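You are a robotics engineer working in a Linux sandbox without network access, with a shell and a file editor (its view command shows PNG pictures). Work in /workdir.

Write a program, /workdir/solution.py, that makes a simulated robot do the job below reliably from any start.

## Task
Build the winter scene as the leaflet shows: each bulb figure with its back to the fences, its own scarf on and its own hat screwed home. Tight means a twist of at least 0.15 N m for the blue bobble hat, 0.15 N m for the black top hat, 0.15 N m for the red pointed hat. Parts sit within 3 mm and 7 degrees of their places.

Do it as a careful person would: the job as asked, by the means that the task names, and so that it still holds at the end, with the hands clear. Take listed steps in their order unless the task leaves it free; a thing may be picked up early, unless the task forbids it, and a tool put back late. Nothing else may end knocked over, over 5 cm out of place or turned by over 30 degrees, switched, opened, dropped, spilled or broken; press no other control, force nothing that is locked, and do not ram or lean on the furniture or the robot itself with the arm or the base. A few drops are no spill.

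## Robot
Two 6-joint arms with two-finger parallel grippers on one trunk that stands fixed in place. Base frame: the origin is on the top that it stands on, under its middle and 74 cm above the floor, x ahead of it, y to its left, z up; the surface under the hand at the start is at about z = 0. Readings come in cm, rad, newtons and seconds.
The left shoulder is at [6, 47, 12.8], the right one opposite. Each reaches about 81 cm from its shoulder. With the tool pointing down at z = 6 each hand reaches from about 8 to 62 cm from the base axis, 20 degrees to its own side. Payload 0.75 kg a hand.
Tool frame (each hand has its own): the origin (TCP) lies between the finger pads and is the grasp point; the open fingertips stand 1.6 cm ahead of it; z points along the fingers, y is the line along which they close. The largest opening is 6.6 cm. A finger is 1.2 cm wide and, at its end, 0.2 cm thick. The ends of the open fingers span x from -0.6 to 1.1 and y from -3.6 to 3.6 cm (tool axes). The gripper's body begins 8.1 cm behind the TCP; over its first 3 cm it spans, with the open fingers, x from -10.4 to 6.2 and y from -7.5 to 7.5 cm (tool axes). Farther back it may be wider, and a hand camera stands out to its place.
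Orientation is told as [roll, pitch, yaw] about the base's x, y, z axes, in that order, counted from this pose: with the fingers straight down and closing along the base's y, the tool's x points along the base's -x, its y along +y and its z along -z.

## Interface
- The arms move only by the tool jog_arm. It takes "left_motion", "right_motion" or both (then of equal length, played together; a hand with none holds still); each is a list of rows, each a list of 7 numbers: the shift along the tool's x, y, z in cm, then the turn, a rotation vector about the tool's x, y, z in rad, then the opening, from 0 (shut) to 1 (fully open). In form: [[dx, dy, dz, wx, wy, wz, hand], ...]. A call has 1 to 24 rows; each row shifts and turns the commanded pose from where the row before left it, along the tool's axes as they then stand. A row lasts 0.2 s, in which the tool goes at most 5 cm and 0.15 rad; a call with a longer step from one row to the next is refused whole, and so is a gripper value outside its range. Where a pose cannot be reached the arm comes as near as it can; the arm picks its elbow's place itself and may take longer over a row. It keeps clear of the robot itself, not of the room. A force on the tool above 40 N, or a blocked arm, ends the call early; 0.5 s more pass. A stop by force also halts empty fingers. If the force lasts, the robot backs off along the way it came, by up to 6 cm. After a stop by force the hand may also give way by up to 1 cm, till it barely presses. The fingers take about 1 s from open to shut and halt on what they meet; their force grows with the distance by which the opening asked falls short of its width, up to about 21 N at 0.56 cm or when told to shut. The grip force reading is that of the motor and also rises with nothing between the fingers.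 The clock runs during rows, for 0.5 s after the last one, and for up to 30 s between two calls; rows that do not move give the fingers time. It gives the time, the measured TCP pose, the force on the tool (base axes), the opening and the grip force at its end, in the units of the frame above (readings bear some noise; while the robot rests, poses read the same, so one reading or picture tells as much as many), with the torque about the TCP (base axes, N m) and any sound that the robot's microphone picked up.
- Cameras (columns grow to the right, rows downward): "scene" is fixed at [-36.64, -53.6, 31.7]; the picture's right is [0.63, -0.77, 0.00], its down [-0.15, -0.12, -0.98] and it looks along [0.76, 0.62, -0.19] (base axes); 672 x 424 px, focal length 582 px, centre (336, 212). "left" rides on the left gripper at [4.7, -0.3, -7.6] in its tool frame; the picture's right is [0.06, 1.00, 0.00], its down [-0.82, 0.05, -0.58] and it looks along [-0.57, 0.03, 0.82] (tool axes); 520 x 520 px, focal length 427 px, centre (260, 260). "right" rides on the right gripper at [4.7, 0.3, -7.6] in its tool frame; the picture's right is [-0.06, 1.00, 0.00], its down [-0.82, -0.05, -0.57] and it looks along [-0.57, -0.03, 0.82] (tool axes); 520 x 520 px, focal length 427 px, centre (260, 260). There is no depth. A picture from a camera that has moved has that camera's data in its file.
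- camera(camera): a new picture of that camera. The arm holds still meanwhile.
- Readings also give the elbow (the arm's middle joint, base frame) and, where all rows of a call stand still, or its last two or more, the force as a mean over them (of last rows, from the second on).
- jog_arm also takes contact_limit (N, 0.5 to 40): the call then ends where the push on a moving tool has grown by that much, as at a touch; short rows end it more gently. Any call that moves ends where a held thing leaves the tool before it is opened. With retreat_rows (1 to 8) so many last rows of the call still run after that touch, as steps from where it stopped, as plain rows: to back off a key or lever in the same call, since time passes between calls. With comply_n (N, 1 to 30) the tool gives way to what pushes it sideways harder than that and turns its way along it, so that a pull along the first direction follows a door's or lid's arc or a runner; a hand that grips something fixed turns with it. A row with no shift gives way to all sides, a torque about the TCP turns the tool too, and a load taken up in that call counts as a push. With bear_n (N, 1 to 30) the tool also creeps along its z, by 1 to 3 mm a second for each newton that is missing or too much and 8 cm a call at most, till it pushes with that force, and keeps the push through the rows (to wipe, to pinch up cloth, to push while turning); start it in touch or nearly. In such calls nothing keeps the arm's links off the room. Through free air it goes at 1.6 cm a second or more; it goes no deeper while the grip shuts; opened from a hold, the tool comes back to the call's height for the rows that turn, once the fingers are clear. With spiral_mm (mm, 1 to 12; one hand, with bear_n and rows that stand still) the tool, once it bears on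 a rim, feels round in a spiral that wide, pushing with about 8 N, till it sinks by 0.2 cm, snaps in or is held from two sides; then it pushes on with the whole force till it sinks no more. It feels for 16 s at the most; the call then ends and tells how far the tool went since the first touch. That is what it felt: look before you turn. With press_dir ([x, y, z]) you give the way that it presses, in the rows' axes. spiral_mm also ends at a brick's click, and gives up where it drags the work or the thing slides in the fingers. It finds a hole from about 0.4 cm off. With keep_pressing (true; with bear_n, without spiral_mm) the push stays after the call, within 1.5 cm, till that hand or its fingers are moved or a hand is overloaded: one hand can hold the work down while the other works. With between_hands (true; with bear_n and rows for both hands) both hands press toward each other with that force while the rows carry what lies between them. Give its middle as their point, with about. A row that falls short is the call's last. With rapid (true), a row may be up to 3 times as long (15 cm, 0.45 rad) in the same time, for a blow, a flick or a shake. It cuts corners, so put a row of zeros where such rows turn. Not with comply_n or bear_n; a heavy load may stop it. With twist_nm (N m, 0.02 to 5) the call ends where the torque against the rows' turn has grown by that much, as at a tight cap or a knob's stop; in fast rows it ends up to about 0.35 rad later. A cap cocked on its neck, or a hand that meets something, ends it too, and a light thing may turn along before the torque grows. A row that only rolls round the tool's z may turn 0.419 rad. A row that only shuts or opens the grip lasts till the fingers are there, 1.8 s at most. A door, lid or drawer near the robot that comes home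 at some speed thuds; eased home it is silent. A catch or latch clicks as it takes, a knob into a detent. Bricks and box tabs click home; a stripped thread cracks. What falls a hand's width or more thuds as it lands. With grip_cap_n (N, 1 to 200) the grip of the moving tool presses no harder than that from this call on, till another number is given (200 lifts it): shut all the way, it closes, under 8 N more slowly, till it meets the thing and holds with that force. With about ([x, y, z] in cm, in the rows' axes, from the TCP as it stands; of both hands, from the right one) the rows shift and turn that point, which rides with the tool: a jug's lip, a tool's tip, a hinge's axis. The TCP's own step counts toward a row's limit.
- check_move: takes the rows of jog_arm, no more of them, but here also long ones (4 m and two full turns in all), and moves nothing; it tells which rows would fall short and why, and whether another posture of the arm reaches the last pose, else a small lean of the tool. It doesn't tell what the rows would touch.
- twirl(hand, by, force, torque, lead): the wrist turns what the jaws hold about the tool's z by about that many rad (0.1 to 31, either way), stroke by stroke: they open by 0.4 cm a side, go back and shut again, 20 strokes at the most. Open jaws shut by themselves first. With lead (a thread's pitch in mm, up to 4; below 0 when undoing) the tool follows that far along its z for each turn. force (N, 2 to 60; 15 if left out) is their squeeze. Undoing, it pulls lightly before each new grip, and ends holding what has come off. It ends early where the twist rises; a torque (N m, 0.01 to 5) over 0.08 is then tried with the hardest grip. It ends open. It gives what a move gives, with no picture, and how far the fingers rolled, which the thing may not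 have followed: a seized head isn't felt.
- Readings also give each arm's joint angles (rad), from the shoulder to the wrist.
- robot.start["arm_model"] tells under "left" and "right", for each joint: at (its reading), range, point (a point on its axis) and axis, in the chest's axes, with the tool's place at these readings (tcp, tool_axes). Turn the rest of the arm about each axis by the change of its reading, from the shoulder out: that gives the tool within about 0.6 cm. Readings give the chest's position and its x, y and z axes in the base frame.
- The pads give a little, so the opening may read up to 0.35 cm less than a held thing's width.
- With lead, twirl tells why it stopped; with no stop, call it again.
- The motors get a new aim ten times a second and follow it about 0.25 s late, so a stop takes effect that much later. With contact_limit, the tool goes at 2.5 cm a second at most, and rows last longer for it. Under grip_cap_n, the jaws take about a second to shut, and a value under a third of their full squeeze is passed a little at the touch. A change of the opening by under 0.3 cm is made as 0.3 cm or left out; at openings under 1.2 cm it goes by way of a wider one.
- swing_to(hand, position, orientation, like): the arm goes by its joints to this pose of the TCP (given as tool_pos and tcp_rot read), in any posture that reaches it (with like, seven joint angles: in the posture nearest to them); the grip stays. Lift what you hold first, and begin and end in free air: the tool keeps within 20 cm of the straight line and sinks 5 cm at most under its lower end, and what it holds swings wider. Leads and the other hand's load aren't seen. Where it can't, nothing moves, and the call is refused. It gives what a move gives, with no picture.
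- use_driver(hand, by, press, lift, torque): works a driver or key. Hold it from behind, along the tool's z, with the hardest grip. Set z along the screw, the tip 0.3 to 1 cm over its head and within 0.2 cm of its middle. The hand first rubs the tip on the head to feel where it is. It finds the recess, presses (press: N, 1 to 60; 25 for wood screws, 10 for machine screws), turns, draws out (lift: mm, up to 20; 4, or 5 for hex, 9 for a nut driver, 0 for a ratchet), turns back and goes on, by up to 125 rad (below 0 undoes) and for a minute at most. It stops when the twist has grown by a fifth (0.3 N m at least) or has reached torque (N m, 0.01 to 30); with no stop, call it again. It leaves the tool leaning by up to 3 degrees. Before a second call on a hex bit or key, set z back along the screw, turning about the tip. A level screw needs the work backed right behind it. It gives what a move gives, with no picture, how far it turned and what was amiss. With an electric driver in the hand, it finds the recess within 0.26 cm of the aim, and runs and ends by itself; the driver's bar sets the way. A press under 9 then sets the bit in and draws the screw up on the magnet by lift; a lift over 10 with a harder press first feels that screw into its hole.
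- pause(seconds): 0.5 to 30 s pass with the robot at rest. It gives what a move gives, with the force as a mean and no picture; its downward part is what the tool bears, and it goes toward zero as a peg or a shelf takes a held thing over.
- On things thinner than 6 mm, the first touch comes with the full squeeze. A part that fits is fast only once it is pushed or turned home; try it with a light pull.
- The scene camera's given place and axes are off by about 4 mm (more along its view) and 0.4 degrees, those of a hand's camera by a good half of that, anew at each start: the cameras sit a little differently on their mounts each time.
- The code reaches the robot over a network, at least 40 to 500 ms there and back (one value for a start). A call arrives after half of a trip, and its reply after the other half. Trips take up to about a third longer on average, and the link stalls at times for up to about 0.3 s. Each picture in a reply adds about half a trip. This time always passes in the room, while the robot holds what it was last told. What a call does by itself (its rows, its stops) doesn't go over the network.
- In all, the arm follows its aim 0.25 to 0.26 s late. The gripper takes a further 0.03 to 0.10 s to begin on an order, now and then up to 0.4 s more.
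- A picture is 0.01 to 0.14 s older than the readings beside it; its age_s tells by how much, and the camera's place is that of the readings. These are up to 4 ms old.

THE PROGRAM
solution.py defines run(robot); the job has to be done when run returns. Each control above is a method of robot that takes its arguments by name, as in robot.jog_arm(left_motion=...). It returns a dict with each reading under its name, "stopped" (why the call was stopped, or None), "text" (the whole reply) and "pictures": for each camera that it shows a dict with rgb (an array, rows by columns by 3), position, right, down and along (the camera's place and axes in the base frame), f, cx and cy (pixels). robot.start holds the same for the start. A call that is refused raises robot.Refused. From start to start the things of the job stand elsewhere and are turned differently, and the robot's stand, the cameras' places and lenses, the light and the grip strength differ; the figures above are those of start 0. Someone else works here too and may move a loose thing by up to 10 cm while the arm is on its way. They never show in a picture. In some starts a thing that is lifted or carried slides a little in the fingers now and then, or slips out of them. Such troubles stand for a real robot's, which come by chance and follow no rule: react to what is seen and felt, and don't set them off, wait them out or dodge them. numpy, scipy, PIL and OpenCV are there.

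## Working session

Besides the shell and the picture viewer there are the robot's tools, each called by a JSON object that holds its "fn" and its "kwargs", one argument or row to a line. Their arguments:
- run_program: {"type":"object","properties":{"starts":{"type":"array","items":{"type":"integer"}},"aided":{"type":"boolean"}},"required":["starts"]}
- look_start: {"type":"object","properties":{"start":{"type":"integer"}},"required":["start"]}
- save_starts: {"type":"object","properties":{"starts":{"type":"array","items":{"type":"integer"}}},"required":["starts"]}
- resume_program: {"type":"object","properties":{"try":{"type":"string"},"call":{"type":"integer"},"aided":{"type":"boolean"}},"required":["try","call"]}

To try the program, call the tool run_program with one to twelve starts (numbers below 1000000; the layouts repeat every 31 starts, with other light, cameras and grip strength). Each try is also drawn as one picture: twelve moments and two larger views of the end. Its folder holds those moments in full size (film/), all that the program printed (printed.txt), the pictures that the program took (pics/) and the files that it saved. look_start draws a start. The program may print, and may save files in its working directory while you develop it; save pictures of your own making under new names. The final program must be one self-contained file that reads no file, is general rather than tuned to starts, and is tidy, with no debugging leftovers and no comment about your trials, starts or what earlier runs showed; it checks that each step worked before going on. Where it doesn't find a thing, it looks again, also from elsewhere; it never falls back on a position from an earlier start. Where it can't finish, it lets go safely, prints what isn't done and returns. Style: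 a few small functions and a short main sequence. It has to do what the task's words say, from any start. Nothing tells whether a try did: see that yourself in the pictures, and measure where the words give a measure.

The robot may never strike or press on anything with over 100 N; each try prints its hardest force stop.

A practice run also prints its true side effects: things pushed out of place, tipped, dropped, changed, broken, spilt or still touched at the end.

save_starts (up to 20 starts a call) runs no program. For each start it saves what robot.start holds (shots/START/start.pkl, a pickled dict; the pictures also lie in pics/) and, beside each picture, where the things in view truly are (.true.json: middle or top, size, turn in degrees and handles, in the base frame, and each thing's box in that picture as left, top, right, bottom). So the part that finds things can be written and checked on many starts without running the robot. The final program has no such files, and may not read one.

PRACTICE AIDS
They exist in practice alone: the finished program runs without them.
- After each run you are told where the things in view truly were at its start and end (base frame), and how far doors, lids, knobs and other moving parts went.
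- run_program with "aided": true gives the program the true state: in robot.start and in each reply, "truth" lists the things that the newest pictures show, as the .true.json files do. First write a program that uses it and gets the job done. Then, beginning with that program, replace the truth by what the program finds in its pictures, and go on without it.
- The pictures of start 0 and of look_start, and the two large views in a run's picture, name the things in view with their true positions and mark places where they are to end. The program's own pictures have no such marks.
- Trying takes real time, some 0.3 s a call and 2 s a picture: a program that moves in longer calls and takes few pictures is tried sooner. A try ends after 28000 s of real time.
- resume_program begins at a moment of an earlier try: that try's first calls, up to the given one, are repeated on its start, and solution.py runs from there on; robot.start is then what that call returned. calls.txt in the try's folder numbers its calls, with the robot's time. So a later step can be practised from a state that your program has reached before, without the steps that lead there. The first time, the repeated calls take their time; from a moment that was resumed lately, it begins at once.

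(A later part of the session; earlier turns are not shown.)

View /workdir/runs/062_start74/film.png

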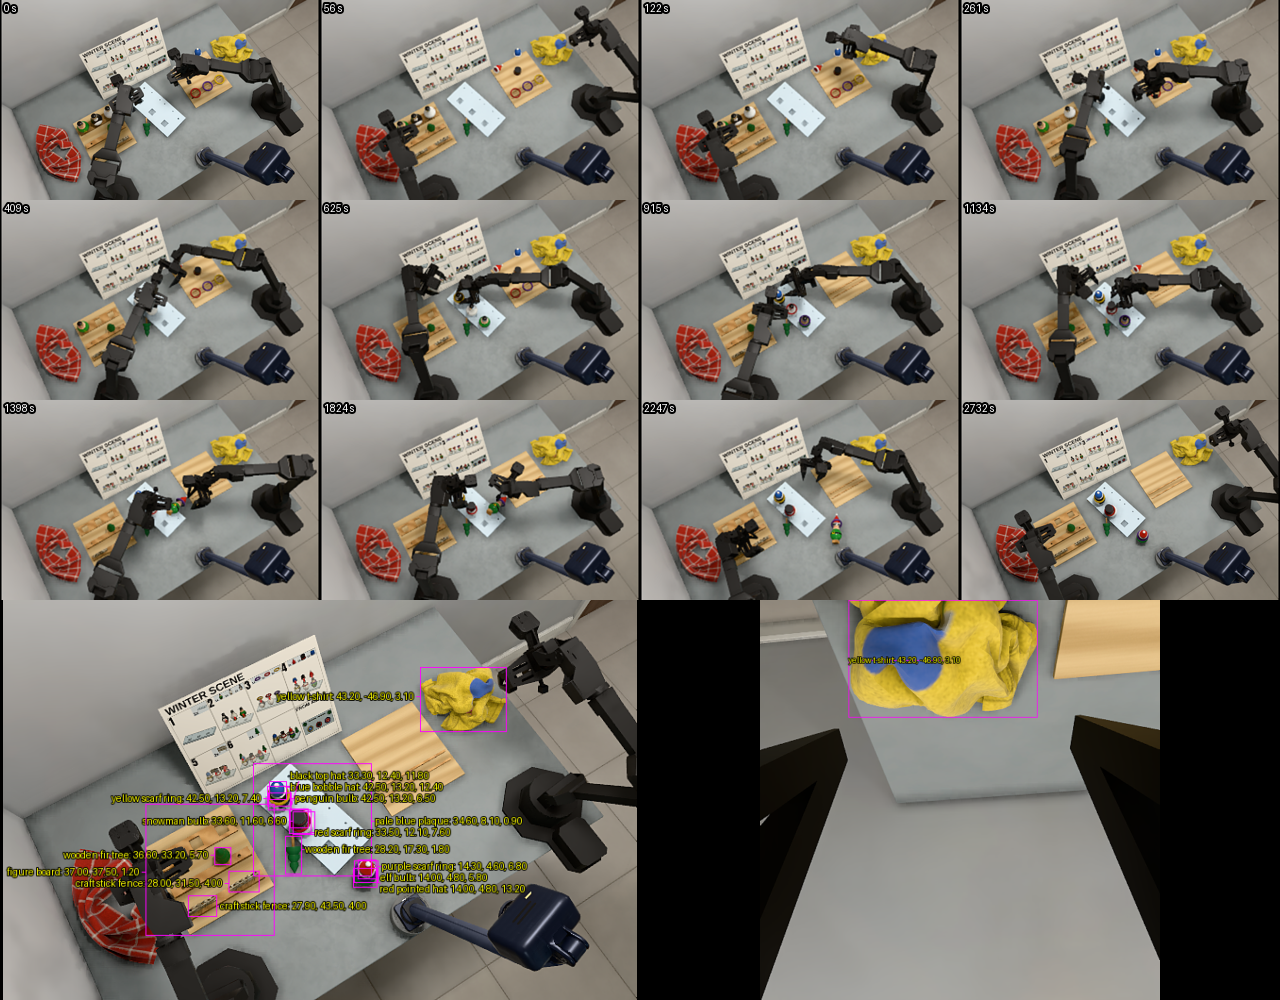

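```bash
cd /workdir && sed -n 705,720p runs/062_start74/calls.txt | cut -c1-260; cat rl.py; cat exp/log.py
```

```text
705 1363.9 s jog_arm
706 1364.9 s jog_arm
707 1365.9 s jog_arm
708 1366.8 s jog_arm
709 1367.8 s jog_arm
710 1368.8 s jog_arm
711 1369.8 s jog_arm
712 1370.7 s jog_arm
713 1371.7 s jog_arm
714 1372.7 s jog_arm
715 1374.3 s jog_arm
716 1375.7 s jog_arm
717 1375.7 s camera
718 1381.3 s jog_arm
719 1381.4 s camera
720 1385.4 s jog_arm
from dev import *
def pickles(p):
    f=open(p,'rb');L=[]
    while True:
        try:L.append(pickle.load(f))
        except EOFError:return L
class Run:
    def __init__(s,name):
        s.d=d='/workdir/runs/'+name;s.start=pickle.load(open(d+'/start.pkl','rb'));s.log=pickles(d+'/log.pkl');s.c=c=pickle.load(open(d+'/cal.pkl','rb'));s.sc=sc=Scene(Fake(s.start))
        for a in sc.arms:a.assume(c[a.side]);a.table_colour=c[a.side+'_col']
        F=c['furniture'];sc.furniture=list(zip((FIGURE_BOARD,HAT_BOARD,LEAFLET,WALLS),[*F[:3],shift(*(F[0]+F[1])[:3,3]/2)]));sc.ground=Ground.__new__(Ground);sc.ground.room=c['room'];s.by={t.name:t for t in(sc.plaque,*sc.things)};s.G=c['G']
    def at(s,i):
        l=s.log[i];sc=s.sc;sc.link.reply=dict(l['read'],stopped=None,text='')
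        for n,(T,p) in l['things'].items():s.by[n].pose,s.by[n].placed=T,p
        for a in sc.arms:a.load,a.grip=(s.by[l['loads'][a.side][0]],l['loads'][a.side][1]) if a.side in l['loads'] else(None,None)
        return l
    def view(s,i):
        l=s.at(i);a=s.sc.arms[l['side']=='right'];a.picture=lambda:View(a,dict(l['pic'],rgb=cv2.imdecode(l['png'],1)));return s.sc.picture(a)
    def truth(s,i,w):return [(carry(s.G,t['centre']).round(2),round(t['yaw']+heading(s.G)/DEG),t['tilt']) for t in s.log[i]['truth'] or [] if w in t['name']]
    def im(s,i,names=(),pieces=()):
        v=s.view(i);P=[(s.by[n].shape,s.by[n].pose) for n in names if s.by[n].pose is not None]+list(pieces)+[(a.load.shape,a.tool@a.grip) for a in s.sc.arms if a.load]
        im=draw(v,P);cv2.putText(im,str(i),(4,20),0,.7,(0,0,255),2);return im
def sheet(ims,name,cols=3,size=400):
    ims=[cv2.resize(i,(size,size),interpolation=cv2.INTER_AREA) for i in ims];ims+=[0*ims[0]]*(-len(ims)%cols)
    cv2.imwrite('/workdir/v/'+name+'.png',np.vstack([np.hstack(ims[k:k+cols]) for k in range(0,len(ims),cols)]))


import pickle,sys,os,time,traceback,functools
LOG=[];ST=dict(sc=None,depth=0,truth={},G=np.eye(4),tag='',t0=time.time())
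KEY={'purple scarf':'purple','bobble hat':'bobble','pointed hat':'pointed'}
def key_of(th):return KEY.get(th.name,th.name.replace('left ','').replace('right ',''))
def P(*a):print('%5.0f'%ST['sc'].link.reply['time_s'],' '*ST['depth'],*a)
def strip(r):return {k:v for k,v in r.items() if k not in('truth','text','pictures')}
def rel(A,B):
    d=inv(A)@B;return 'd%s t%.1f y%.1f'%((d[:3,3]).round(2),lean(d)/DEG,heading(d)/DEG)
def note_truth(T):
    for t in T or []:
        if 'yaw' not in t:continue
        L=ST['truth'].setdefault(t['name'],[]);two='tree' in t['name'] or 'fence' in t['name']
        old=min(L,key=lambda o:length(np.array(o['centre'])-t['centre']),default=None)
        if two:
            same=[u for u in T if u['name']==t['name']]
            if len({tuple(u['centre']) for u in same})>1:L[:]=list({tuple(u['centre']):u for u in same}.values());continue
            if old is not None and length(np.array(old['centre'])-t['centre'])<.5:L.remove(old)
            L.append(t);L[:]=L[-4:];continue
        if old is not None:
            d=length(np.array(old['centre'])-t['centre']);cur=ST.get('cur')
            if (d>.35 or abs(old['tilt']-t['tilt'])>6) and not(cur and key_of(cur) in t['name']):P('!!MOVED',t['name'],old['centre'],old['yaw'],old['tilt'],'->',t['centre'],t['yaw'],t['tilt'])
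            L.remove(old)
        L.append(t)
def truth(th,T):
    ts=[t for t in ST.get('now') or [] if key_of(th) in t['name']]
    if not ts or T is None:return 'T?'
    m=carry(T,th.shape.middle);t=min(ts,key=lambda t:length(carry(ST['G'],t['centre'])-m))
    s='Terr%s tilt %.0f/%d'%((m-carry(ST['G'],t['centre'])).round(2),lean(T)/DEG,t['tilt'])
    if len(th.turns)>1 and t['tilt']<20:s+=' yaw%.0f'%wrap((heading(T)-heading(ST['G']))/DEG-t['yaw'],360 if th.shape.marks else 180)
    return s
def _picture(s,a,_pic=Scene.picture):
    ST['calls']+=1;r=s.link.robot.camera(camera=a.side);a.picture=lambda:View(a,r['pictures'][a.side]);v=_pic(s,a)
    rec=dict(tag=ST['tag'],side=a.side,pic={k:x for k,x in r['pictures'][a.side].items() if k!='rgb'},png=cv2.imencode('.png',v.rgb)[1],truth=r.get('truth'),read=strip(s.link.reply),t=r.get('time_s'),
        things={t.name:(t.pose,t.placed) for t in(s.plaque,*s.things)},loads={b.side:(b.load.name,b.grip) for b in s.arms if b.load})
    v.n=ST['n']=ST.get('n',-1)+1
    with open('log.pkl','ab') as f:pickle.dump(rec,f)
    if r.get('truth'):ST['now']=r['truth']
    note_truth(r.get('truth'));return v
Scene.picture=_picture
def _call(s,control,_c=Link.call,**k):
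    ST['calls']+=1;r=_c(s,control,**k);extra=[l for l in r['text'].split('\n') if any(w in l.lower() for w in('sound','heard','thud','click','crack','reach'))and 'joints allow' not in l]
    if (r['stopped'] and 'torque grew' not in r['stopped']) or extra:P('!!',(r['stopped'] or '').replace('the commanded pose is now the measured one','')[:100],[e.split('can:')[-1] for e in extra],[(a.q,a.tool[:3,3].round(),a.read('force')) for a in ST['sc'].arms if a.side+'_motion' in k],ST['tag'])
    return r
Link.call=_call
def wrapf(name,after=None,before=None,nest=False):
    f=globals()[name]
    @functools.wraps(f)
    def g(*a,**k):
        m=before(*a,**k) if before else None
        ST['depth']+=nest;old=ST['tag'];ST['tag']=name if nest else old
        try:r=f(*a,**k)
        finally:ST['depth']-=nest;ST['tag']=old
        if after:after(r,m,*a,**k)
        return r
    globals()[name]=g
def fs(f):return 'm%.2f(l%.2f s%.2f n%d)%s'%(f.merit,f.likeness,f.support,f.count,' face' if f.face_seen else '')
def vs(V):return [v.n for v in V] if len(V)<9 else len(V)
def a_cal(r,m,sc):
    t=ST['truth'].get('pale blue plaque')
    if t:ST['G']=sc.plaque.pose@inv(pose(rot_z(t[0]['yaw']*DEG),[*t[0]['centre'][:2],0]))
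    P('cal',len(r),'miss %.1f'%ST['miss'],sc.plaque.pose[:2,3],round(heading(sc.plaque.pose)/DEG,1),'G',ST['G'][:2,3])
def a_survey(r,m,sc):
    c={a.side:a.errors for a in sc.arms};c.update({a.side+'_col':a.table_colour for a in sc.arms});c['plaque']=sc.plaque.pose;c['furniture']=[T for _,T in sc.furniture];c['G']=ST['G'];c['room']=sc.ground.room
    c['things']={t.name:(t.pose,t.face_seen) for t in sc.things};pickle.dump(c,open('cal.pkl','wb'))
def alltruth():ST['now']=[t for L in ST['truth'].values() for t in L]
wrapf('calibrate',lambda r,m,*a:ST.update(miss=r[1].max(initial=0)) or (r[1].max(initial=0)>10 and P('calmiss',r[1].round(0))))
wrapf('calibrate_arms',a_cal,nest=True);wrapf('survey',a_survey,nest=True)
wrapf('find',lambda r,m,th,V,*a:(alltruth(),P('find',th.name,vs(V),fs(r),truth(th,r.pose))))
wrapf('find_near',lambda r,m,th,V,o:(alltruth(),P('near',th.name if ST['tag']=='review' else '',vs(V),fs(r),truth(th,r.pose),('| '+rel(th.nearest_place(r.pose),r.pose)) if th.base.placed and length(th.places()[0][:3,3]-r.pose[:3,3])<2 else '')))
wrapf('last_look',lambda r,m,sc,a,th:P('last',ST['n'],fs(r),(th.middle-m).round(2),truth(th,th.pose)),lambda sc,a,th:th.middle)
import resource
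def b_adv(sc,th):
    ST['cur']=th;P('==',th.name,th.tries,'cpu%.0f real%.0f mem%d call%d'%(time.process_time(),time.time()-ST['t0'],resource.getrusage(0).ru_maxrss/1024,ST['calls']))
    A=('errors','sag','way','aim','opening','table_colour','booked')
    with open('states.pkl','ab') as f:pickle.dump(dict(call=ST['calls'],thing=th.name,G=ST['G'],truth=ST['truth'],arms=[{k:getattr(a,k) for k in A} for a in sc.arms],room=sc.ground.room,furniture=[T for _,T in sc.furniture],
        things=[{k:getattr(t,k) for k in('pose','last_seen','face_seen','placed','turned','tight','caught','tries','troubles')} for t in(sc.plaque,*sc.things)]),f)
ST['calls']=0
wrapf('advance',before=b_adv,nest=True)
wrapf('plan_moves',lambda M,m,sc,th:P('plan',*['%s p%.0f @%s %s'%(x.arm.side,180-lean(x.grip)/DEG,carry(inv(x.grip),PAD*UP).round(1),'in' if x.last else x.end[:3,3].round()) for x in M]))
wrapf('grasp',lambda r,m,sc,a,th,s,g,*x:P('grasp',a.side,a.width,step_between(r,g)[3:].round(2)))
def a_ease(r,m,a,T,*x):
    if not r or length(step_between(a.tool,T)[3:])>.45:P('ease',r,step_between(a.tool,T)[3:].round(2))
wrapf('ease_to',a_ease)
def a_load(r,m,a,V,*x):
    th=a.load;s='';b=th.base;ts=[t for t in ST.get('now') or [] if key_of(th) in t['name']];tb=ST['truth'].get(next((k for k in ST['truth'] if key_of(b) in k),None))
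    if ts and tb and b.pose is not None:
        m=carry(r.pose,th.shape.middle);t=min(ts,key=lambda t:length(carry(ST['G'],t['centre'])-m));B=pose(rot_z(tb[0]['yaw']*DEG),tb[0]['centre'])@shift(*-b.shape.middle)
        s='Tmm%s tilt %.0f/%d'%((10*(carry(inv(b.pose),m)-carry(inv(B),t['centre']))).round(1),lean(r.pose)/DEG,t['tilt'])
        if len(th.turns)>1:s+=' yaw%.0f'%wrap((heading(r.pose)-heading(b.pose))/DEG-t['yaw']+tb[0]['yaw'],180)
    P('load',vs(V),'s%.2f n%d'%(r.support,r.count),rel(a.tool@a.grip,r.pose),s)
wrapf('fit_load',a_load)
def _fo(shape,*a,_f=fit_outline,**k):
    r=_f(shape,*a,**k)
    if ST.get('first'):ST['first']=0;ST['base']=r
    return r
fit_outline=_fo
def b_lined(sc,b,*a):ST['first']=1;return b.pose
wrapf('lined_up',lambda r,m,sc,b,*a:P('base','s%.2f n%d'%(ST['base'].support,ST['base'].count),rel(m,b.pose)),b_lined)
wrapf('sight_plaque',lambda r,m,v,*a:ST['tag']!='calibrate_arms' and (r is None or r.support<.8 or r.count<50) and P('plaque',v.n,r and fs(r)))
wrapf('follow_plaque',lambda r,m,sc:sc.plaque.pose is not m and P('plaque moved',rel(m,sc.plaque.pose),truth(sc.plaque,sc.plaque.pose)),lambda sc:sc.plaque.pose)
wrapf('better_plaque_pose',lambda r,m,sc,f:P('slack %.3f'%plaque_slack(sc,sc.plaque.pose),r is not None and ('-> %.3f'%plaque_slack(sc,r),rel(sc.plaque.pose,r))))
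wrapf('line_up',lambda r,m,a,g,w:P('lineup %.0fs'%(a.link.reply['time_s']-m),rel(g,a.tool@a.grip)),lambda a,g,w:a.link.reply['time_s'])
wrapf('enter',lambda r,m,a,p,k:not r and P('BLOCKED',rel(p,a.tool@a.grip)))
wrapf('press_home',lambda r,m,a,p:P('home' if r else 'NOT HOME',rel(p,a.tool@a.grip),a.read('force'),a.width))
def a_stroke(r,m,a,h,g,ang,tw):
    if r or abs(ang)<1 or ang<0:P('turned %.2f of %.2f -> %.1f'%(h.turned-m,ang,h.turned),a.side,r,ST['strokes'][-2:])
wrapf('stroke',a_stroke,lambda a,h,*x:h.turned);ST['strokes']=[]
def _jog(s,steps,_j=Arm.jog,**k):
    b=s.tool;r=_j(s,steps,**k)
    if 'twist_nm' in k:ST['strokes'].append('%s w%.2f tq%.2f'%('' if r else '!',s.width,s.read('ft_torque')[2]))
    return r
Arm.jog=_jog
wrapf('review',nest=True,before=lambda sc:P('review'));wrapf('put_away',before=lambda sc,a:P('put_away'));wrapf('hand_over',before=lambda *a:P('hand_over'));wrapf('retrieve',before=lambda *a:P('retrieve'));wrapf('bring_back',before=lambda *a:P('bring_back'));wrapf('set_upright',before=lambda *a:P('set_upright'));wrapf('set_down',before=lambda *a:P('set_down'))
wrapf('look_at',lambda r,m,sc,p,*a:not r and P('NO VIEW',np.atleast_2d(p).mean(0)))
def verdict(sc):
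    T=ST['truth'];pl=T.get('pale blue plaque')
    if not pl:return
    B=inv(pose(rot_z(pl[0]['yaw']*DEG),[*pl[0]['centre'][:2],0]));out=[]
    for th in sc.things:
        S=shift(*th.spot) if th.snug else shift(*th.base.spot)@shift(*th.spot)@shift(z=-th.thread);goal=carry(S,th.shape.middle)
        ts=[t for k,L in T.items() if key_of(th) in k for t in L]
        if not ts:out.append(th.name+' ?');continue
        t=min(ts,key=lambda t:length(carry(B,t['centre'])-goal));e=carry(B,t['centre'])-goal;y=wrap(t['yaw']-pl[0]['yaw'],360 if th.shape.marks else 180)*(len(th.turns)>1)
        P('final',th.name,e.round(2),'tilt',t['tilt'],'yaw',y)
        if length(e)>.3 or t['tilt']>6 or abs(y)>6:out.append('%s %.2f t%d y%d'%(th.name,length(e),t['tilt'],y))
    P('VERDICT',out or 'OK','cpu%.0f real%.0f'%(time.process_time(),time.time()-ST['t0']))
_run=run
def _init(s,robot,_i=Scene.__init__):_i(s,robot);ST['sc']=s
Scene.__init__=_init
def run(robot):
    sys.stdout=open('out.txt','w',buffering=1);np.set_printoptions(precision=2,suppress=True,linewidth=170,floatmode='maxprec')
    pickle.dump(dict(robot.start),open('start.pkl','wb'))
    try:resumed(robot,*RESUME) if 'RESUME' in globals() else _run(robot)
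    except Exception:print(traceback.format_exc())
    verdict(ST['sc'])

def resumed(robot,name,call):
    d='/workdir/runs/'+name;f=open(d+'/states.pkl','rb')
    while True:
        S=pickle.load(f)
        if S['call']==call:break
    class R:
        start=pickle.load(open(d+'/start.pkl','rb'))
        def __getattr__(s,k):return getattr(robot,k)
    pickle.dump(R.start,open('start.pkl','wb'));open('cal.pkl','wb').write(open(d+'/cal.pkl','rb').read())
    sc=Scene(R());ST.update(G=S['G'],truth=S['truth'],calls=call);sc.link.call('pause',seconds=.5)
    for a,x in zip(sc.arms,S['arms']):a.__dict__.update(x);a.assume(x['errors'])
    for t,x in zip((sc.plaque,*sc.things),S['things']):t.__dict__.update(x)
    F=S['furniture'];sc.furniture=list(zip((FIGURE_BOARD,HAT_BOARD,LEAFLET,WALLS),[*F[:3],shift(*(F[0]+F[1])[:3,3]/2)]));sc.ground=Ground.__new__(Ground);sc.ground.room=S['room']
    if 'patch' in globals():patch(sc)
    build(sc,[[t for t in s if 'UPTO' not in globals() or sc.things.index(t)<UPTO] for s in sc.steps]);free_hands(sc)
```

```bash
cd /workdir && cat src/h_job.py src/j_plan.py
```

```text
# ---------------------------------------------------------------- the job

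ANY_TURN = tuple(range(0, 360, 15))
PAD = 0.8  # how far ahead of the TCP the fingers meet a thing
SURE = 0.75  # the merit of a fit that leaves no doubt
PITCH = 0.36 / (2 * np.pi)  # how far a hat goes down for each rad


@dataclass(frozen=True)
class Pinch:
    """A place where the fingers may take a thing."""
    point: tuple
    width: float
    firm: bool = True  # if not, it only serves to get the thing out of a corner
    pad: float = PAD
    roll: float = 0.0  # at 0 they close across the thing's axis, at a right angle along it

    def grip(self, azimuth=0.0, pitch=0.0):
        """The thing's pose in the tool's frame."""
        return inv(pose(rot_z(azimuth) @ rot_x(self.roll) @ hand_axes(0, pitch), self.point) @ shift(z=-self.pad))


@dataclass(eq=False)
class Thing:
    """A part of the scene. Its angles are in degrees."""
    name: str
    shape: Shape
    base: "Thing" = None  # what it goes into or onto
    spot: tuple = (0, 0, 0)  # where it is put, in the base's frame
    fits: tuple = ANY_TURN  # the turns that it may have there
    depth: float = 1.1  # how far it goes down into or over its base
    thread: float = 0.0  # how much farther it is screwed
    tips: tuple = ((0, 0, 0.3),)  # the points that meet the base first
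    pinches: tuple = ()  # best first
    stands: bool = True  # whether it can be stood on the table
    turns: tuple = (0,)  # turns that look different
    tilts: tuple = ()  # tilts at which it may lie about
    least_merit: float = 0.56  # of a fit that is believed
    pose: np.ndarray = None
    last_seen: np.ndarray = None
    face_seen: bool = False
    placed: bool = False
    caught: bool = False  # whether its thread may have taken, so that its base would be lifted with it
    turned: float = 0.0  # how far it has been screwed on, in rad
    tight: bool = False
    tries: int = 0
    troubles: int = 0

    @property
    def middle(self):
        return carry(self.pose, self.shape.middle)

    @property
    def snug(self):
        """Whether it goes into a close hole, rather than loosely over a figure."""
        return self.base.shape is PLAQUE

    @property
    def sunk(self):
        return np.clip(self.turned * PITCH, 0, self.thread)

    @property
    def done(self):
        return self.placed and (self.tight or not self.thread)

    def alike(self, T):
        """The poses that are as good as this one."""
        return [T @ pose(rot_z(turn * DEG)) for turn in self.fits]

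    def places(self):
        return self.alike(self.base.pose @ shift(*self.spot) @ shift(z=-self.sunk))

    def width_in(self, grip):
        pad = carry(inv(grip), PAD * UP)
        return min(self.pinches, key=lambda pinch: length(pinch.point - pad)).width

    def jaws_for(self, grip):
        return min(self.width_in(grip) + 1.8, OPENING)

    def nearest_place(self, T):
        return min(self.places(), key=lambda place: abs(heading(inv(place) @ T)))

    def in_place(self, T, play=0.0):
        """Whether it sits in its place when it has this pose, as nearly as pictures can tell; it may lean more by the play."""
        if not self.base.placed:
            return False
        off = inv(self.nearest_place(T)) @ T
        aside, above = length(carry(off, self.shape.middle)[:2]), off[2, 3]
        upright = lean(off) < (2.8 if not self.stands else 5 if self.snug else 6) * DEG + play
        return bool(aside < 0.5 + 2 * play and abs(above) < 0.45 and upright and abs(heading(off)) < 30 * DEG)

    def settle(self):
        """Notes that it sits in its place, which then tells its pose better than pictures do."""
        self.pose, self.placed = self.nearest_place(self.pose), True

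    def lose(self):
        """Notes that it is no longer where it was."""
        self.last_seen = self.last_seen if self.pose is None else self.middle
        self.pose, self.placed, self.face_seen = None, False, False

    def adopt(self, fit):
        """Takes the fit's pose if it is likely enough; returns whether it is."""
        if fit.merit < self.least_merit:
            return False
        self.face_seen = fit.face_seen or self.face_seen and length(step_between(self.pose, fit.pose)[:3]) < 30 * DEG
        self.pose = fit.pose
        return True


def leaflet_steps(plaque):
    """The parts, step by step as the leaflet has them; the figures face the plaque's -y, away from the fences."""
    cap, ball = Pinch((0, 0, 10.2), 2.5), Pinch((0, 0, 4.4), 6.0, False)
    figures = [Thing(name, shape, plaque, (*pocket, 0.7), (0,), pinches=(cap, ball), turns=(0, 180, 90, 270), tilts=(104,))
               for name, shape, pocket in zip(("penguin", "snowman", "elf"), (PENGUIN, SNOWMAN, ELF), PLAQUE.POCKETS)]
    rims = Pinch((0, 0, 0.75), 5.55), Pinch((0, 0, 1.05), 5.55)
    scarves = [Thing(f"{paint} scarf", scarf(paint), figure, (0, 0, 6.2), depth=5.3, pinches=rims)
               for paint, figure in zip(("yellow", "red", "purple"), figures)]
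    crown, bobble = Pinch((0, 0, 1.6), 3.35), Pinch((0, 0, 5.6), 1.1, False, 1.25)
    kinds = (("bobble", BOBBLE_HAT, (crown,), 100), ("top", TOP_HAT, (crown,), 97), ("pointed", POINTED_HAT, (crown, bobble), 108))
    hats = [Thing(f"{name} hat", shape, figure, (0, 0, 10.08), depth=1.4, thread=0.72, pinches=pinches, tilts=(tilt,))
            for (name, shape, pinches, tilt), figure in zip(kinds, figures)]
    sides = (("left", -1), ("right", 1))
    rails = Pinch((0, 0, 5.15), 0.72), *(Pinch((x, 0, 4.95), 0.72) for x in (-1.4, 1.4, -3.1, 3.1))
    picket = (Pinch((0, 0, 4.0), 4.6, False, 1.35, roll * DEG) for roll in (90, -90))
    fence_pinches = (*rails, *picket)
    fences = [Thing(f"{name} fence", FENCE, plaque, (4.7 * side, 5, 0.7), (0, 180), tips=((-3, 0, 0.3), (3, 0, 0.3)),
                    pinches=fence_pinches, stands=False, turns=ANY_TURN[:12], tilts=(90,), least_merit=0.45) for name, side in sides]
    tiers = Pinch((0, 0, 7.7), 2.25), Pinch((0, 0, 3.45), 3.85)
    trees = [Thing(f"{name} tree", TREE, plaque, (12.5 * side, 4, 0.7), pinches=tiers, stands=False, tilts=(75, 102))
             for name, side in sides]
    return [figures, scarves, hats, fences, trees]


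class Scene:
    """What is known of the arms and of the things on the table."""

    def __init__(self, robot):
        self.link = Link(robot)
        self.arms = [Arm(self.link, side) for side in ("left", "right")]
        self.plaque = Thing("plaque", PLAQUE, fits=(0,), pinches=(Pinch((0, -5.62, 1.85), 2.7),), placed=True)
        self.steps = leaflet_steps(self.plaque)
        self.things = [thing for step in self.steps for thing in step]
        self.furniture, self.ground = [(UNSEEN, np.eye(4))], None

    def other(self, arm):
        return self.arms[arm is self.arms[0]]

    def riders(self, base):
        return [thing for thing in self.things if thing.base is base and thing.placed]

    def covered(self, thing):
        """Whether a scarf or a hat has been put on over it."""
        later = self.things[self.things.index(thing) + 1:]
        return any(t.base in (thing, thing.base) and not t.snug and (t.placed or t.caught) for t in later)

    def move_base(self, base, T):
        """Notes a thing's new pose; what sits on it has gone along."""
        for rider in self.riders(base):
            self.move_base(rider, T @ inv(base.pose) @ rider.pose)
        base.pose = T

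    def pieces(self, without=()):
        """The shapes and poses of what stands on the table."""
        left_out = [*without, *(arm.load for arm in self.arms)]
        return self.furniture + [(t.shape, t.pose) for t in (self.plaque, *self.things) if t.pose is not None and t not in left_out]

    def around(self, thing):
        """What a hand has to keep clear of while it handles the thing."""
        return [(TRUNK, np.eye(4))] + self.pieces([thing])

    def obstacles(self, arm):
        mate = self.other(arm)
        return self.around(None) + [piece for q in (mate.q, *mate.booked) for piece in mate.pieces(q)]

    def screens(self, arm, without=()):
        """What may hide things from this arm's camera."""
        mate = self.other(arm)
        return [p for p in self.pieces(without) if p[0] is not UNSEEN] + mate.pieces()[:5 if mate.load in without else None]

    def picture(self, arm):
        view = arm.picture()
        bases = [(ARM_BASE, shift(*a.chain.shoulder[:2])) for a in self.arms]
        view.robot = self.other(arm).pieces()[:5] + arm.pieces()[3:5] + bases
        view.tools = {a: a.tool for a in self.arms}
        return view


# ---------------------------------------------------------------- planning

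MEETINGS = np.array([pose(R, (x, 0, 29)) for x in (27, 35) for R in Rotation.random(900, random_state=0).as_matrix()])


@dataclass
class Move:
    """One hand takes a thing and brings it somewhere."""
    arm: Arm
    grip: np.ndarray  # the thing's pose in the tool's frame
    start: np.ndarray = None
    end: np.ndarray = None
    last: bool = False


def grips_of(thing, firm):
    """The grips in which the shut fingers touch the thing only where they pinch it, and a cost for each."""
    grips, costs = [], []
    pinches = [pinch for pinch in thing.pinches if pinch.firm == firm]
    for (rank, pinch), pitch in itertools.product(enumerate(pinches), np.arange(-140, 141, 10) * DEG):
        fingers = hand_pieces(inv(pinch.grip(0, pitch)), pinch.width + 0.4)
        if gap_between(fingers, [(thing.shape, np.eye(4))], 1) > 0:
            for turn in ANY_TURN if thing.shape.marks else (0,):
                grips.append(pinch.grip(turn * DEG, pitch))
                costs.append(abs(pitch) + 0.3 * rank)
    return np.array(grips), np.array(costs)


def rise_for(thing):
    """How far above its place a thing is held before it goes in."""
    return thing.depth + (1.8 if thing.snug else 1.0)


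def lift_for(thing):
    """How far a thing is lifted straight up from where it rests: from a figure, till it is clear of it."""
    return max(2.6, rise_for(thing) if thing.pose[2, 3] > 5 else 0)


class Holds:
    """The ways for an arm to hold a thing, in each of some grips, at any of some poses.

    For each it has three postures: at the pose, risen above it, and with the fingers drawn off.
    """

    def __init__(self, arm, thing, poses, grips, rise, obstacles, ease=1.0):
        self.arm, self.thing, self.poses, self.grips, self.obstacles, self.ease = arm, thing, poses, grips, obstacles, ease
        T = np.array(poses)[:, None] @ np.linalg.inv(grips)
        spans = [carry(grip, thing.shape.points) for grip in grips]
        back = np.array([shift(z=span[np.abs(span[:, 0]) < 2, 2].min(initial=0) - 2.4) for span in spans])
        leaning = arm.chain.solve(np.array([T @ back @ pose(rot_y(lean)) for lean in (0, 0.2, -0.2)]))
        first_easy = np.minimum(arm.chain.slack(leaning), 0.1).argmax(0)
        off = np.take_along_axis(leaning, first_easy[None, ..., None], 0)[0]
        self.postures = np.stack([arm.chain.solve(T), arm.chain.solve(shift(z=rise) @ T), off], -2)
        slack = arm.chain.slack(self.postures).min(-1)
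        bend = self.postures[..., 2].min(-1) - arm.chain.crook
        strains = (0.6 * np.arccos(np.clip(-T[..., 2, 2], -1, 1)) ** 2 + 4 * np.maximum(0.4 - slack, 0) ** 2
                   + 12 * np.maximum(0.65 - bend, 0) ** 2)
        easy = (slack > 0.025 + 0.035 * ease) & (np.ptp(self.postures, axis=-2).max(-1) < 0.9)
        self.strains, self.known = np.where(easy, strains, np.inf), {}

    def crowding(self, p, g, also=()):
        """A cost for how near the open hand comes to other things; infinite if it would touch."""
        at, _, off = self.postures[p, g]
        cost, obstacles = 0, [*self.obstacles, *also]
        for q in (at, (at + off) / 2, off):
            hand, *fingers, upper, fore = self.arm.pieces(q, self.thing.jaws_for(self.grips[g]))[:5]
            tips = gap_between(fingers, obstacles, min(1.2, lowest(fingers) + 0.1))
            body = gap_between([hand, upper, fore], obstacles, min(3.0, lowest([hand])))
            if tips < 0.25 * self.ease - 0.1 or body < 0.5 * self.ease + 0.15:
                return np.inf
            cost = max(cost, (1.2 - tips) ** 2 + 0.2 * (3 - body) ** 2)
        return cost

    def best(self, g=0):
        """For a grip: the least cost, and the index of the pose that has it."""
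        if g not in self.known:
            self.known[g] = (np.inf, 0)
            for p in np.argsort(self.strains[:, g]):
                if not self.strains[p, g] < self.known[g][0] - 0.05:
                    break
                self.known[g] = min(self.known[g], (self.strains[p, g] + self.crowding(p, g), p))
        return self.known[g]

    def pose_for(self, g):
        return self.poses[self.best(g)[1]]


def postures_for(arm, thing, T, grip, rise=0.0):
    """The arm's postures that hold the thing at a pose, risen above it, and with the fingers drawn off."""
    return Holds(arm, thing, [T], [grip], rise, []).postures[0, 0]


def upright_at(spot):
    return [pose(rot_z(turn * DEG), (*spot[:2], 0)) for turn in ANY_TURN]


def rests(scene, thing, lying, count=12):
    """Ways to set the thing down on bare table within easy reach of one arm or both, each a list of poses."""
    radius = 1 + (thing.shape.radius if lying else length(thing.shape.half[:2]))
    free = scene.ground.free_spots(radius)
    free = free[np.min([shape.distance(carry(inv(T), free + UP)) for shape, T in scene.around(thing)], 0) > radius]
    far = np.array([np.abs(length((free - arm.chain.shoulder)[:, :2]) - 42) for arm in scene.arms])
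    costs = np.array([far.min(0) + 0.15 * length(free - thing.middle), far.max(0)]) + np.maximum(18 - free[:, 0], 0)
    for k in range(count if len(free) else 0):
        spot = free[costs[k % 2].argmin()]
        costs += 100 * (length(free - spot) < 6)
        for way in range(0, 360, 60) if lying and thing.tilts else ():
            yield [shift(*spot) @ T for T in resting(thing.shape, thing.tilts[-1:], (way,), (90, 270))]
        if not lying:
            yield upright_at(spot)


class Planner:
    """Finds ways to bring a thing to its place, where needed by way of the table or from hand to hand."""

    def __init__(self, scene, thing, ease, firm=True):
        self.scene, self.thing, self.ease, self.obstacles = scene, thing, ease, scene.around(thing)
        self.grips, self.costs = grips_of(thing, firm)
        self.lying, start = lean(thing.pose) > 45 * DEG, thing.pose
        if self.lying and thing.shape is not FENCE:  # a round thing's roll is counted from the top
            start = start @ pose(rot_z(np.arctan2(start[2, 1], start[2, 0])))
        self.takes, self.puts = self.holds(thing.alike(start), lift_for(thing)), self.holds(thing.places(), rise_for(thing))

    def holds(self, poses, rise=2.6):
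        return [Holds(arm, self.thing, poses, self.grips, rise, self.obstacles, self.ease) for arm in self.scene.arms]

    def move(self, takes, puts, limit):
        """The cheapest move of one hand that costs less than the limit, or None."""
        best = None
        for take, put in zip(takes, puts):
            least = self.costs + take.strains.min(0) + put.strains.min(0)
            for g in np.argsort(least):
                if not least[g] < limit - 0.1:
                    break
                cost = self.costs[g] + take.best(g)[0]
                if cost < limit and cost + put.best(g)[0] < limit:
                    limit = cost + put.best(g)[0]
                    best = Move(take.arm, self.grips[g], take.pose_for(g), put.pose_for(g), puts is self.puts)
        return best

    def direct(self, limit):
        face_unknown = self.thing.shape.marks and self.lying
        move = None if face_unknown else self.move(self.takes, self.puts, limit)
        return move and [move]

    def goes_on(self, rest, limit):
        """Whether the thing can be taken from this pose to its place or, if it lies, at least be stood up."""
        takes = self.holds(self.thing.alike(rest))
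        if lean(rest) > 45 * DEG and self.thing.stands and self.move(takes, self.holds(upright_at(rest[:2, 3])), limit):
            return True
        return bool(self.move(takes, self.puts, limit))

    def by_table(self, limit, lying=False, onward=None):
        """A move that sets the thing down where it can be taken anew, in the grips of this planner or of the onward one."""
        for ends in rests(self.scene, self.thing, lying) if (self.lying if lying else self.thing.stands) else ():
            move = self.move(self.takes, self.holds(ends), limit)
            if move and (onward or self).goes_on(move.end, limit):
                return [move]
        return None

    def meeting(self, giver, first, second):
        """A pose in the air at which the thing can go from this arm's grip to the other's, as each of them has it."""
        thing, taker = self.thing, self.scene.other(giver)
        for grip in thing.alike(second)[::1 + len(thing.fits) // 10]:
            if gap_between(*(hand_pieces(inv(g), thing.jaws_for(g)) for g in (first, grip)), 0.9) < 0.9:
                continue
            give, take = (Holds(arm, thing, MEETINGS, [g], 0, self.obstacles) for arm, g in ((giver, first), (taker, grip)))
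            strains = (give.strains + take.strains)[:, 0]
            for p in np.argsort(strains)[:6]:
                if strains[p] + sum(a.crowding(p, 0, b.arm.pieces(b.postures[p, 0, 0], 2)[:5])
                                    for a, b in ((give, take), (take, give))) < 6:
                    return MEETINGS[p], MEETINGS[p] @ inv(grip) @ second
        return None

    def ends(self, all_holds):
        """Each way to take the thing or to put it in, as a move that stays where it is, with its cost."""
        last = all_holds is self.puts
        for holds, (g, grip) in itertools.product(all_holds, enumerate(self.grips)):
            yield holds.best(g)[0] + last * self.costs[g], Move(holds.arm, grip, holds.pose_for(g), holds.pose_for(g), last)

    def linked(self, moves):
        """Lets each of the moves end where the next one can take over; returns whether that is possible."""
        for give, take in itertools.pairwise(moves):
            meeting = self.meeting(give.arm, give.grip, take.grip)
            if not meeting:
                return False
            give.end, take.start = meeting
        return True

    def by_hand(self, limit, onward=None):
        """Moves between which the thing goes to the other hand and, if need be, back; the later ones in the onward grips."""
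        onward = onward or self
        pairs = () if self.thing.stands else itertools.product(self.ends(self.takes), onward.ends(onward.puts))
        options = sorted(((a + b, first, last) for (a, first), (b, last) in pairs if a + b < limit), key=lambda option: option[0])
        across = [[first, last] for _, first, last in options if first.arm is not last.arm]
        there_and_back = ([first, Move(self.scene.other(first.arm), grip), last]
                          for _, first, last in options if first.arm is last.arm for grip in onward.grips[np.argsort(onward.costs)])
        return next(filter(self.linked, [*across, *itertools.islice(there_and_back, 1500)]), None)


def plan_moves(scene, thing):
    """The next moves on the thing's way to its place."""
    for ease, limit in ((1, 5), (0.2, 7.5)):
        planner = Planner(scene, thing, ease)
        moves = (planner.direct(limit - 1.3) or planner.by_table(limit - 1.3) or planner.direct(limit) or planner.by_table(limit)
                 or planner.by_hand(limit + 2) or planner.by_table(limit, lying=True))
        if not (moves or thing.pinches[-1].firm):
            makeshift = Planner(scene, thing, ease, False)
            moves = (makeshift.by_table(limit, False, planner) or makeshift.by_hand(limit + 2, planner)
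                     or makeshift.by_table(limit, True, planner))
        if moves:
            return moves
    raise Trouble(f"there is no way to bring the {thing.name} to its place")


def plaque_slack(scene, T):
    """With the plaque at this pose: how easily the hats and fences are reached from straight above."""
    spots = [carry(T, (*pocket, 13.3)) for pocket in PLAQUE.POCKETS] + [carry(T, (x, 5, z)) for x in (-4.7, 4.7) for z in (7, 10)]
    slacks = []
    for arm in scene.arms:
        tools = [pose(hand_axes(np.arctan2(*(spot - arm.chain.shoulder)[1::-1])), spot) for spot in spots]
        slacks.append(arm.chain.slack(arm.chain.solve(np.array(tools))))
    return np.max(slacks, 0).min()


def better_plaque_pose(scene, first):
    """A free pose near the plaque's first one at which the arms reach it well, or None if it lies well enough."""
    def cost(T):
        step = step_between(scene.plaque.pose, T)
        return 0.004 * length(step[3:]) + 0.06 * length(step[:3]) - min(plaque_slack(scene, T), 0.12)

    if plaque_slack(scene, scene.plaque.pose) > 0.085:
        return None
    others = scene.around(scene.plaque)
    steps = [(x, y, turn) for x, y, turn in grid(np.arange(-4, 4.1, 0.5), np.arange(-4, 4.1, 0.5), (-18, -9, 0, 9, 18))
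             if np.hypot(x, y) < 4.05]
    for T in sorted((first @ pose(rot_z(turn * DEG), (x, y, 0)) for x, y, turn in steps), key=cost):
        if cost(T) > cost(scene.plaque.pose) - 0.01:
            break
        way = step_between(scene.plaque.pose, T)
        gaps = [gap_between([(PLAQUE, nudged(scene.plaque.pose, share * way))], others, 1) for share in (0, 0.5, 1)]
        if min(gaps[1:]) >= min(gaps[0], 0.9):
            return T
    return None
```

```bash
cd /workdir && cat exp/peek.py; cat src/d_arm.py src/f_move.py; grep -n -i "thud\|drop\|tipped\|side" runs/062_start74/printed.txt | head
```

```text
def run(robot):
    def show(tag,r):
        c=robot.camera(camera='scene')
        print(tag,r['left_grip_width'],r['left_tool_pos'],r['left_force'],r['left_ft_torque'],[(t['centre'],t['yaw'],t['tilt']) for t in c['truth'] if any(w in t['name'] for w in('bobble',))])
    def jog(w,n=1,d=(0,0,0,0,0,0),**k):
        r=robot.jog_arm(left_motion=[[*d,w/6.6]]*n,**k);show((w,d),r)
    jog(3.9)
    for _ in range(5):jog(3.9,4,(0,0,0,0,0,-0.025))
    jog(5.15)


# ---------------------------------------------------------------- arm

OPENING = 6.6
FRICTION_LAG = np.array([0.3, 0.55, 0.6, 0.25, 0.25, 0.45]) * DEG
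ERROR_SPREAD = np.r_[np.array([0.8, 0.3, 0.35, 3, 1.5, 3.5, 0.17, 0.17, 0.17]) * DEG, 0.17, 0.17, 0.17,
                     0.3 * DEG, 0.3 * DEG, 0.3, 0.3, 0.1]


class Link:
    """The robot, and its newest readings of both arms."""

    def __init__(self, robot):
        self.robot, self.start, self.reply = robot, robot.start, robot.start

    def call(self, control, **arguments):
        self.reply = getattr(self.robot, control)(**arguments)
        return self.reply


class Arm:
    """One arm. Its aim and readings are in the motors' terms; all other poses are true ones, that is, calibrated."""

    def __init__(self, link, side):
        self.link, self.side = link, side
        self.motors, self.chain = (Chain(link.start["arm_model"][side], np.array(link.start["chest position"]))
                                   for _ in range(2))
        self.mount = self.lens = inv(self.read_pose()) @ camera_pose(link.start["pictures"][side])
        self.errors = np.zeros(len(ERROR_SPREAD))
        self.sag, self.way = np.zeros(6), np.zeros(6)
        self.aim, self.opening = self.read_pose(), min(self.width, OPENING)
        self.load = self.grip = self.table_colour = None
        self.booked = []  # postures that the other arm has to leave room for

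    def read(self, name):
        return np.array(self.link.reply[f"{self.side}_{name}"])

    def read_pose(self):
        return pose(Rotation.from_euler("xyz", self.read("tcp_rot")).as_matrix() @ FINGERS_DOWN,
                    self.read("tool_pos"))

    @property
    def width(self):
        return float(self.read("grip_width"))

    @property
    def q(self):
        return self.motors.solve(self.read_pose())

    @property
    def tool(self):
        return self.chain.tool(self.q)

    def assume(self, errors):
        """Takes these joint offsets and errors of the camera's mount and of the arm's stand as true."""
        self.errors, self.chain.offsets, self.lens = errors, errors[:6], nudged(self.mount, errors[6:12])
        self.chain.stand = nudged(shift(*self.chain.shoulder), np.insert(errors[12:], 2, 0))

    def pieces(self, q=None, width=None):
        """The shapes and poses of the hand, the limbs and what the hand holds."""
        elbow, wrist, tool = self.chain.links(self.q if q is None else q)
        limbs = [(LIMB, pose(axes_along(b - a), a)) for a, b in ((self.chain.shoulder, elbow), (elbow, wrist))]
        load = [(self.load.shape, tool @ self.grip)] if self.load else []
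        return hand_pieces(tool, self.width if width is None else width) + limbs + load

    def jog(self, steps, **options):
        """Plays steps of the aim (turn, shift); returns whether they all ran as asked."""
        for first in range(0, len(steps), 24):
            part = steps[first:first + 24]
            rows = [[*map(float, s[3:]), *map(float, s[:3]), self.opening / OPENING] for s in part]
            reply = self.link.call("jog_arm", **{f"{self.side}_motion": rows}, **options)
            for step in part:
                self.aim = nudged(self.aim, step)
            cut_short = reply["stopped"] or "out of reach" in reply["text"]
            if cut_short:
                self.forget_aim()
            self.check_load()
            if cut_short:
                return False
        return True

    def check_load(self):
        thing = self.load
        if thing and (self.width < 0.55 * thing.width_in(self.grip) or "left the tool" in (self.link.reply["stopped"] or "")):
            thing.pose, self.load = self.tool @ self.grip, None
            thing.lose()
            raise Dropped(f"the {thing.name} has slipped out of the fingers")

    def forget_aim(self):
        self.aim = self.read_pose()
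        self.sag, self.way = np.zeros(6), np.zeros(6)

    def steps_through(self, aims, pace):
        """Row steps that take the aim through these joint angles, none longer than the pace; short ones at full stretch."""
        steps, here = [], self.aim
        start = self.motors.solve(here)
        for end in aims:
            longest = min(pace, 0.3 + 16 * (min(start[2], end[2]) - self.motors.crook) ** 2)
            for count in itertools.count(1):
                poses = [here] + [self.motors.tool(start + (end - start) * (k + 1) / count) for k in range(count)]
                leg = np.array([step_between(a, b) for a, b in zip(poses, poses[1:])])
                if length(leg[:, :3]).max() < 0.145 and length(leg[:, 3:]).max() < longest:
                    break
            steps += list(leg)
            start, here = end, poses[-1]
        return steps

    def aim_for(self, q):
        """The aim that holds the joints at q: it leads by what friction and weight take."""
        return q + self.sag + self.way * FRICTION_LAG

    def follow(self, path, pace=3.5, still=0, **options):
        """Follows a path of joint angles."""
        before, aims = self.q, []
        for q in path:
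            moving = np.abs(q - before) > 0.15 * DEG
            self.way = np.where(moving, np.sign(q - before), self.way)
            aims.append(self.aim_for(q))
            before = np.where(moving, q, before)
        return self.jog(self.steps_through(aims, pace) + [np.zeros(6)] * still, **options)

    def learn(self, share=0.7):
        """Notes how far the joints have come to rest from their aim, in free air."""
        self.sag += share * (self.motors.solve(self.aim) - self.aim_for(self.q))

    def relax(self):
        """Brings the aim back to where the arm is, so that it presses on nothing."""
        self.way = np.zeros(6)
        self.follow([self.q])

    def slide(self, offsets, **options):
        """Shifts the aim, a row for each of these offsets from where it is now; the hand keeps its direction."""
        steps = np.diff([np.zeros(3), *offsets], axis=0) @ self.aim[:3, :3]
        return self.jog([np.r_[0, 0, 0, step] for step in steps], **options)

    def set_opening(self, width, **options):
        self.opening = float(np.clip(width, 0, OPENING))
        self.jog([np.zeros(6)], **options)

    def picture(self):
        shot = self.link.robot.camera(camera=self.side)["pictures"][self.side]
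        return View(self, shot)


# ---------------------------------------------------------------- moving among things

LOOKING_AXES = [hand_axes(*angles) for angles in grid(np.arange(0, 360, 20), np.arange(-75, 76, 15), (-20, 0, 20)) * DEG]


def gap_between(moving, fixed, enough=5.0):
    """The least distance from the moving pieces to the fixed ones, up to what is enough."""
    for shape, T in moving:
        middle = carry(T, shape.middle)
        near = [(s, S) for s, S in fixed if length(carry(S, s.middle) - middle) < s.radius + shape.radius + enough]
        points = carry(T, shape.points) if near else None
        for other, S in near:
            local = (points - S[:3, 3]) @ S[:3, :3]
            local = local[(np.abs(local - other.middle) < other.half + max(enough, 0)).all(1)]
            enough = min(enough, other.distance(local).min(initial=enough))
    return enough


def lowest(pieces):
    """The height of the pieces' lowest point, leaving out the limbs."""
    return min(T[2, 3] + (shape.points @ T[2, :3]).min() for shape, T in pieces if shape is not LIMB)


def straight(chain, A, B, step=1.0):
    """Joint angles along the straight way between two tool poses."""
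    way = step_between(A, B)
    count = 1 + int(max(length(way[3:]) / step, length(way[:3]) / 0.1))
    return [chain.solve(nudged(A, way * (k + 1) / count)) for k in range(count)]


def joint_distance(a, b):
    """About the longest way that a point of the hand travels between two postures."""
    return length((a - b) * [50, 50, 40, 22, 22, 11])


def route(arm, goal, obstacles, margin, height=13.0):
    """Postures that lead to the goal by free air: clear of the obstacles and well above the table."""
    ends = [arm.q, goal]

    def room_at(q):
        pieces = arm.pieces(q)
        return np.array([gap_between(pieces, obstacles, margin), min(lowest(pieces[:3]), lowest(pieces) + height / 2)])

    rooms = [room_at(q) for q in ends]

    def free(q):
        """Near its ends the way may be about as tight and as low as they are."""
        near_ends = [room - 0.1 + np.array([0.05, 0.25]) * joint_distance(q, end) for room, end in zip(rooms, ends)]
        return (room_at(q) >= np.min([(margin, height), *near_ends], 0)).all()

    def open_way(a, b):
        shares = np.linspace(0, 1, 2 + int(joint_distance(a, b) / 2.5))[1:]
        return all(free(a + (b - a) * s) for s in np.random.default_rng(0).permutation(shares))

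    def stops_near(q):
        """The posture itself, then ever more raised and drawn back ones that can be reached from it."""
        yield q
        T, inward = arm.chain.tool(q), unit(arm.chain.shoulder - arm.chain.tool(q)[:3, 3]) * [1, 1, 0]
        for up, back, tip in ((6, 0, 0), (6, 0, 0.3), (6, 4, 0), (12, 5, 0), (12, 0, 0.5), (12, 12, 0), (20, 10, 0.4),
                              (2, 12, 0), (25, 20, 0.5)):
            stop = arm.chain.solve(pose(rot(tip * np.cross(UP, inward)) @ T[:3, :3], T[:3, 3] + up * UP + back * inward))
            stop = arm.chain.eased(q + wrap(stop - q))
            if open_way(q, stop):
                yield stop

    firsts, lasts = [], []
    for first, last in itertools.zip_longest(stops_near(ends[0]), stops_near(goal)):
        known = len(firsts), len(lasts)
        firsts += [] if first is None else [first]
        lasts += [] if last is None else [last]
        for (i, a), (j, b) in itertools.product(enumerate(firsts), enumerate(lasts)):
            if (i >= known[0] or j >= known[1]) and open_way(a, b):
                return [a] * (i > 0) + [b] * (j > 0) + [goal]
    return None


def travel(scene, arm, goal):
    """Takes the arm to a posture by free air, slowly where that is narrow; returns whether it got there."""
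    for margin, pace in ((2.5, 3.5), (1.5, 1.5)):
        stops = route(arm, goal, scene.obstacles(arm), margin)
        if stops:
            break
    else:
        return False
    arm.booked = []
    if not arm.follow([q for stop in stops for q in (stop, stop, stop)], pace):
        if scene.link.reply["stopped"]:
            raise Trouble(f"the {arm.side} arm was stopped on its way")
        return False
    arm.learn()
    return True


def park(scene, arm):
    """Draws the arm back to its own side; returns whether it got there."""
    homes = (pose(hand_axes(0, -20 * DEG), (32, side * arm.chain.shoulder[1], z)) for side, z in ((0.95, 30), (0.8, 36)))
    return any(travel(scene, arm, arm.chain.solve(home)) for home in homes)


def go_to(scene, arm, goal, later=()):
    """Takes the arm to a posture, and the other arm out of its way, also for the postures that come later."""
    mate = scene.other(arm)
    mate.booked = []
    in_the_way = not mate.load and min(gap_between(arm.pieces(q), mate.pieces(), 4) for q in (goal, *later)) < 4
    if in_the_way or not travel(scene, arm, goal):
        if mate.load or not (park(scene, mate) and travel(scene, arm, goal)):
            raise Trouble(f"the {arm.side} arm finds no way")
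    for _ in range(3):
        if joint_distance(arm.q, goal) > 0.6:
            arm.follow([goal], still=1)
            arm.learn()
    arm.booked = list(later)


def glide(arm, T, pace=1.0, **options):
    """Moves the tool in a straight line."""
    return arm.follow(straight(arm.chain, arm.tool, T, pace), 1.5 * pace, **options)


def ease_to(arm, T, legs=(0.4, 0.7, 1)):
    """Glides to a pose in legs that take up what the joints lag; returns False where something is in the way."""
    start = arm.tool
    for share in legs:
        goal = nudged(start, share * step_between(start, T))
        glide(arm, goal, 0.7, still=1)
        if length(step_between(arm.tool, goal)[3:]) > 1.1:
            return False
        arm.learn()
    return True


def viewpoints(arm, target, distance):
    """Postures, with the camera's place, that have the target just clear of the fingertips."""
    sight = carry(arm.lens, distance * unit(np.array([0, -0.22, 1.0])))
    tools = np.array([pose(R, target - R @ sight) for R in LOOKING_AXES])
    postures = arm.chain.solve(tools)
    within = (arm.chain.eased(postures) == postures).all(1)
    return zip(postures[within], (tools @ arm.lens)[within, :3, 3])


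def look(scene, arm, points, distances=(30,), slope=60 * DEG, earlier=(), without=(), floor=13.0):
    """Takes a picture of the points from a clear place, looking down at about the slope and unlike the earlier views."""
    points = np.atleast_2d(points)
    target, obstacles, options, here = points.mean(0), scene.obstacles(arm), [], arm.q
    screens = scene.screens(arm, without)
    if arm.opening < OPENING:
        arm.set_opening(OPENING)
    for rank, distance in enumerate(distances):
        for q, eye in viewpoints(arm, target, distance):
            way = unit(eye - target)
            alike = sum(np.exp(-(length(way - unit(view.eye - target)) / 0.8) ** 2) for view in earlier)
            cost = 2 * (np.arcsin(way[2]) - slope) ** 2 + 3 * alike + 0.15 * rank + joint_distance(q, here) / 300
            options.append((cost, q, eye))
    good = []
    for cost, q, eye in sorted(options, key=lambda option: option[0]):
        if len(good) > 3 and cost > good[3][0]:
            break
        if lowest(arm.pieces(q)) > floor and gap_between(arm.pieces(q), obstacles, 2.5) >= 2.5:
            covered = hidden(eye, points, screens).mean()
            good = sorted(good + [(cost + 3 * covered, q)] * int(covered < 0.8), key=lambda option: option[0])
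    for _, q in good[:8]:
        if travel(scene, arm, q):
            return scene.picture(arm)
    return None
```

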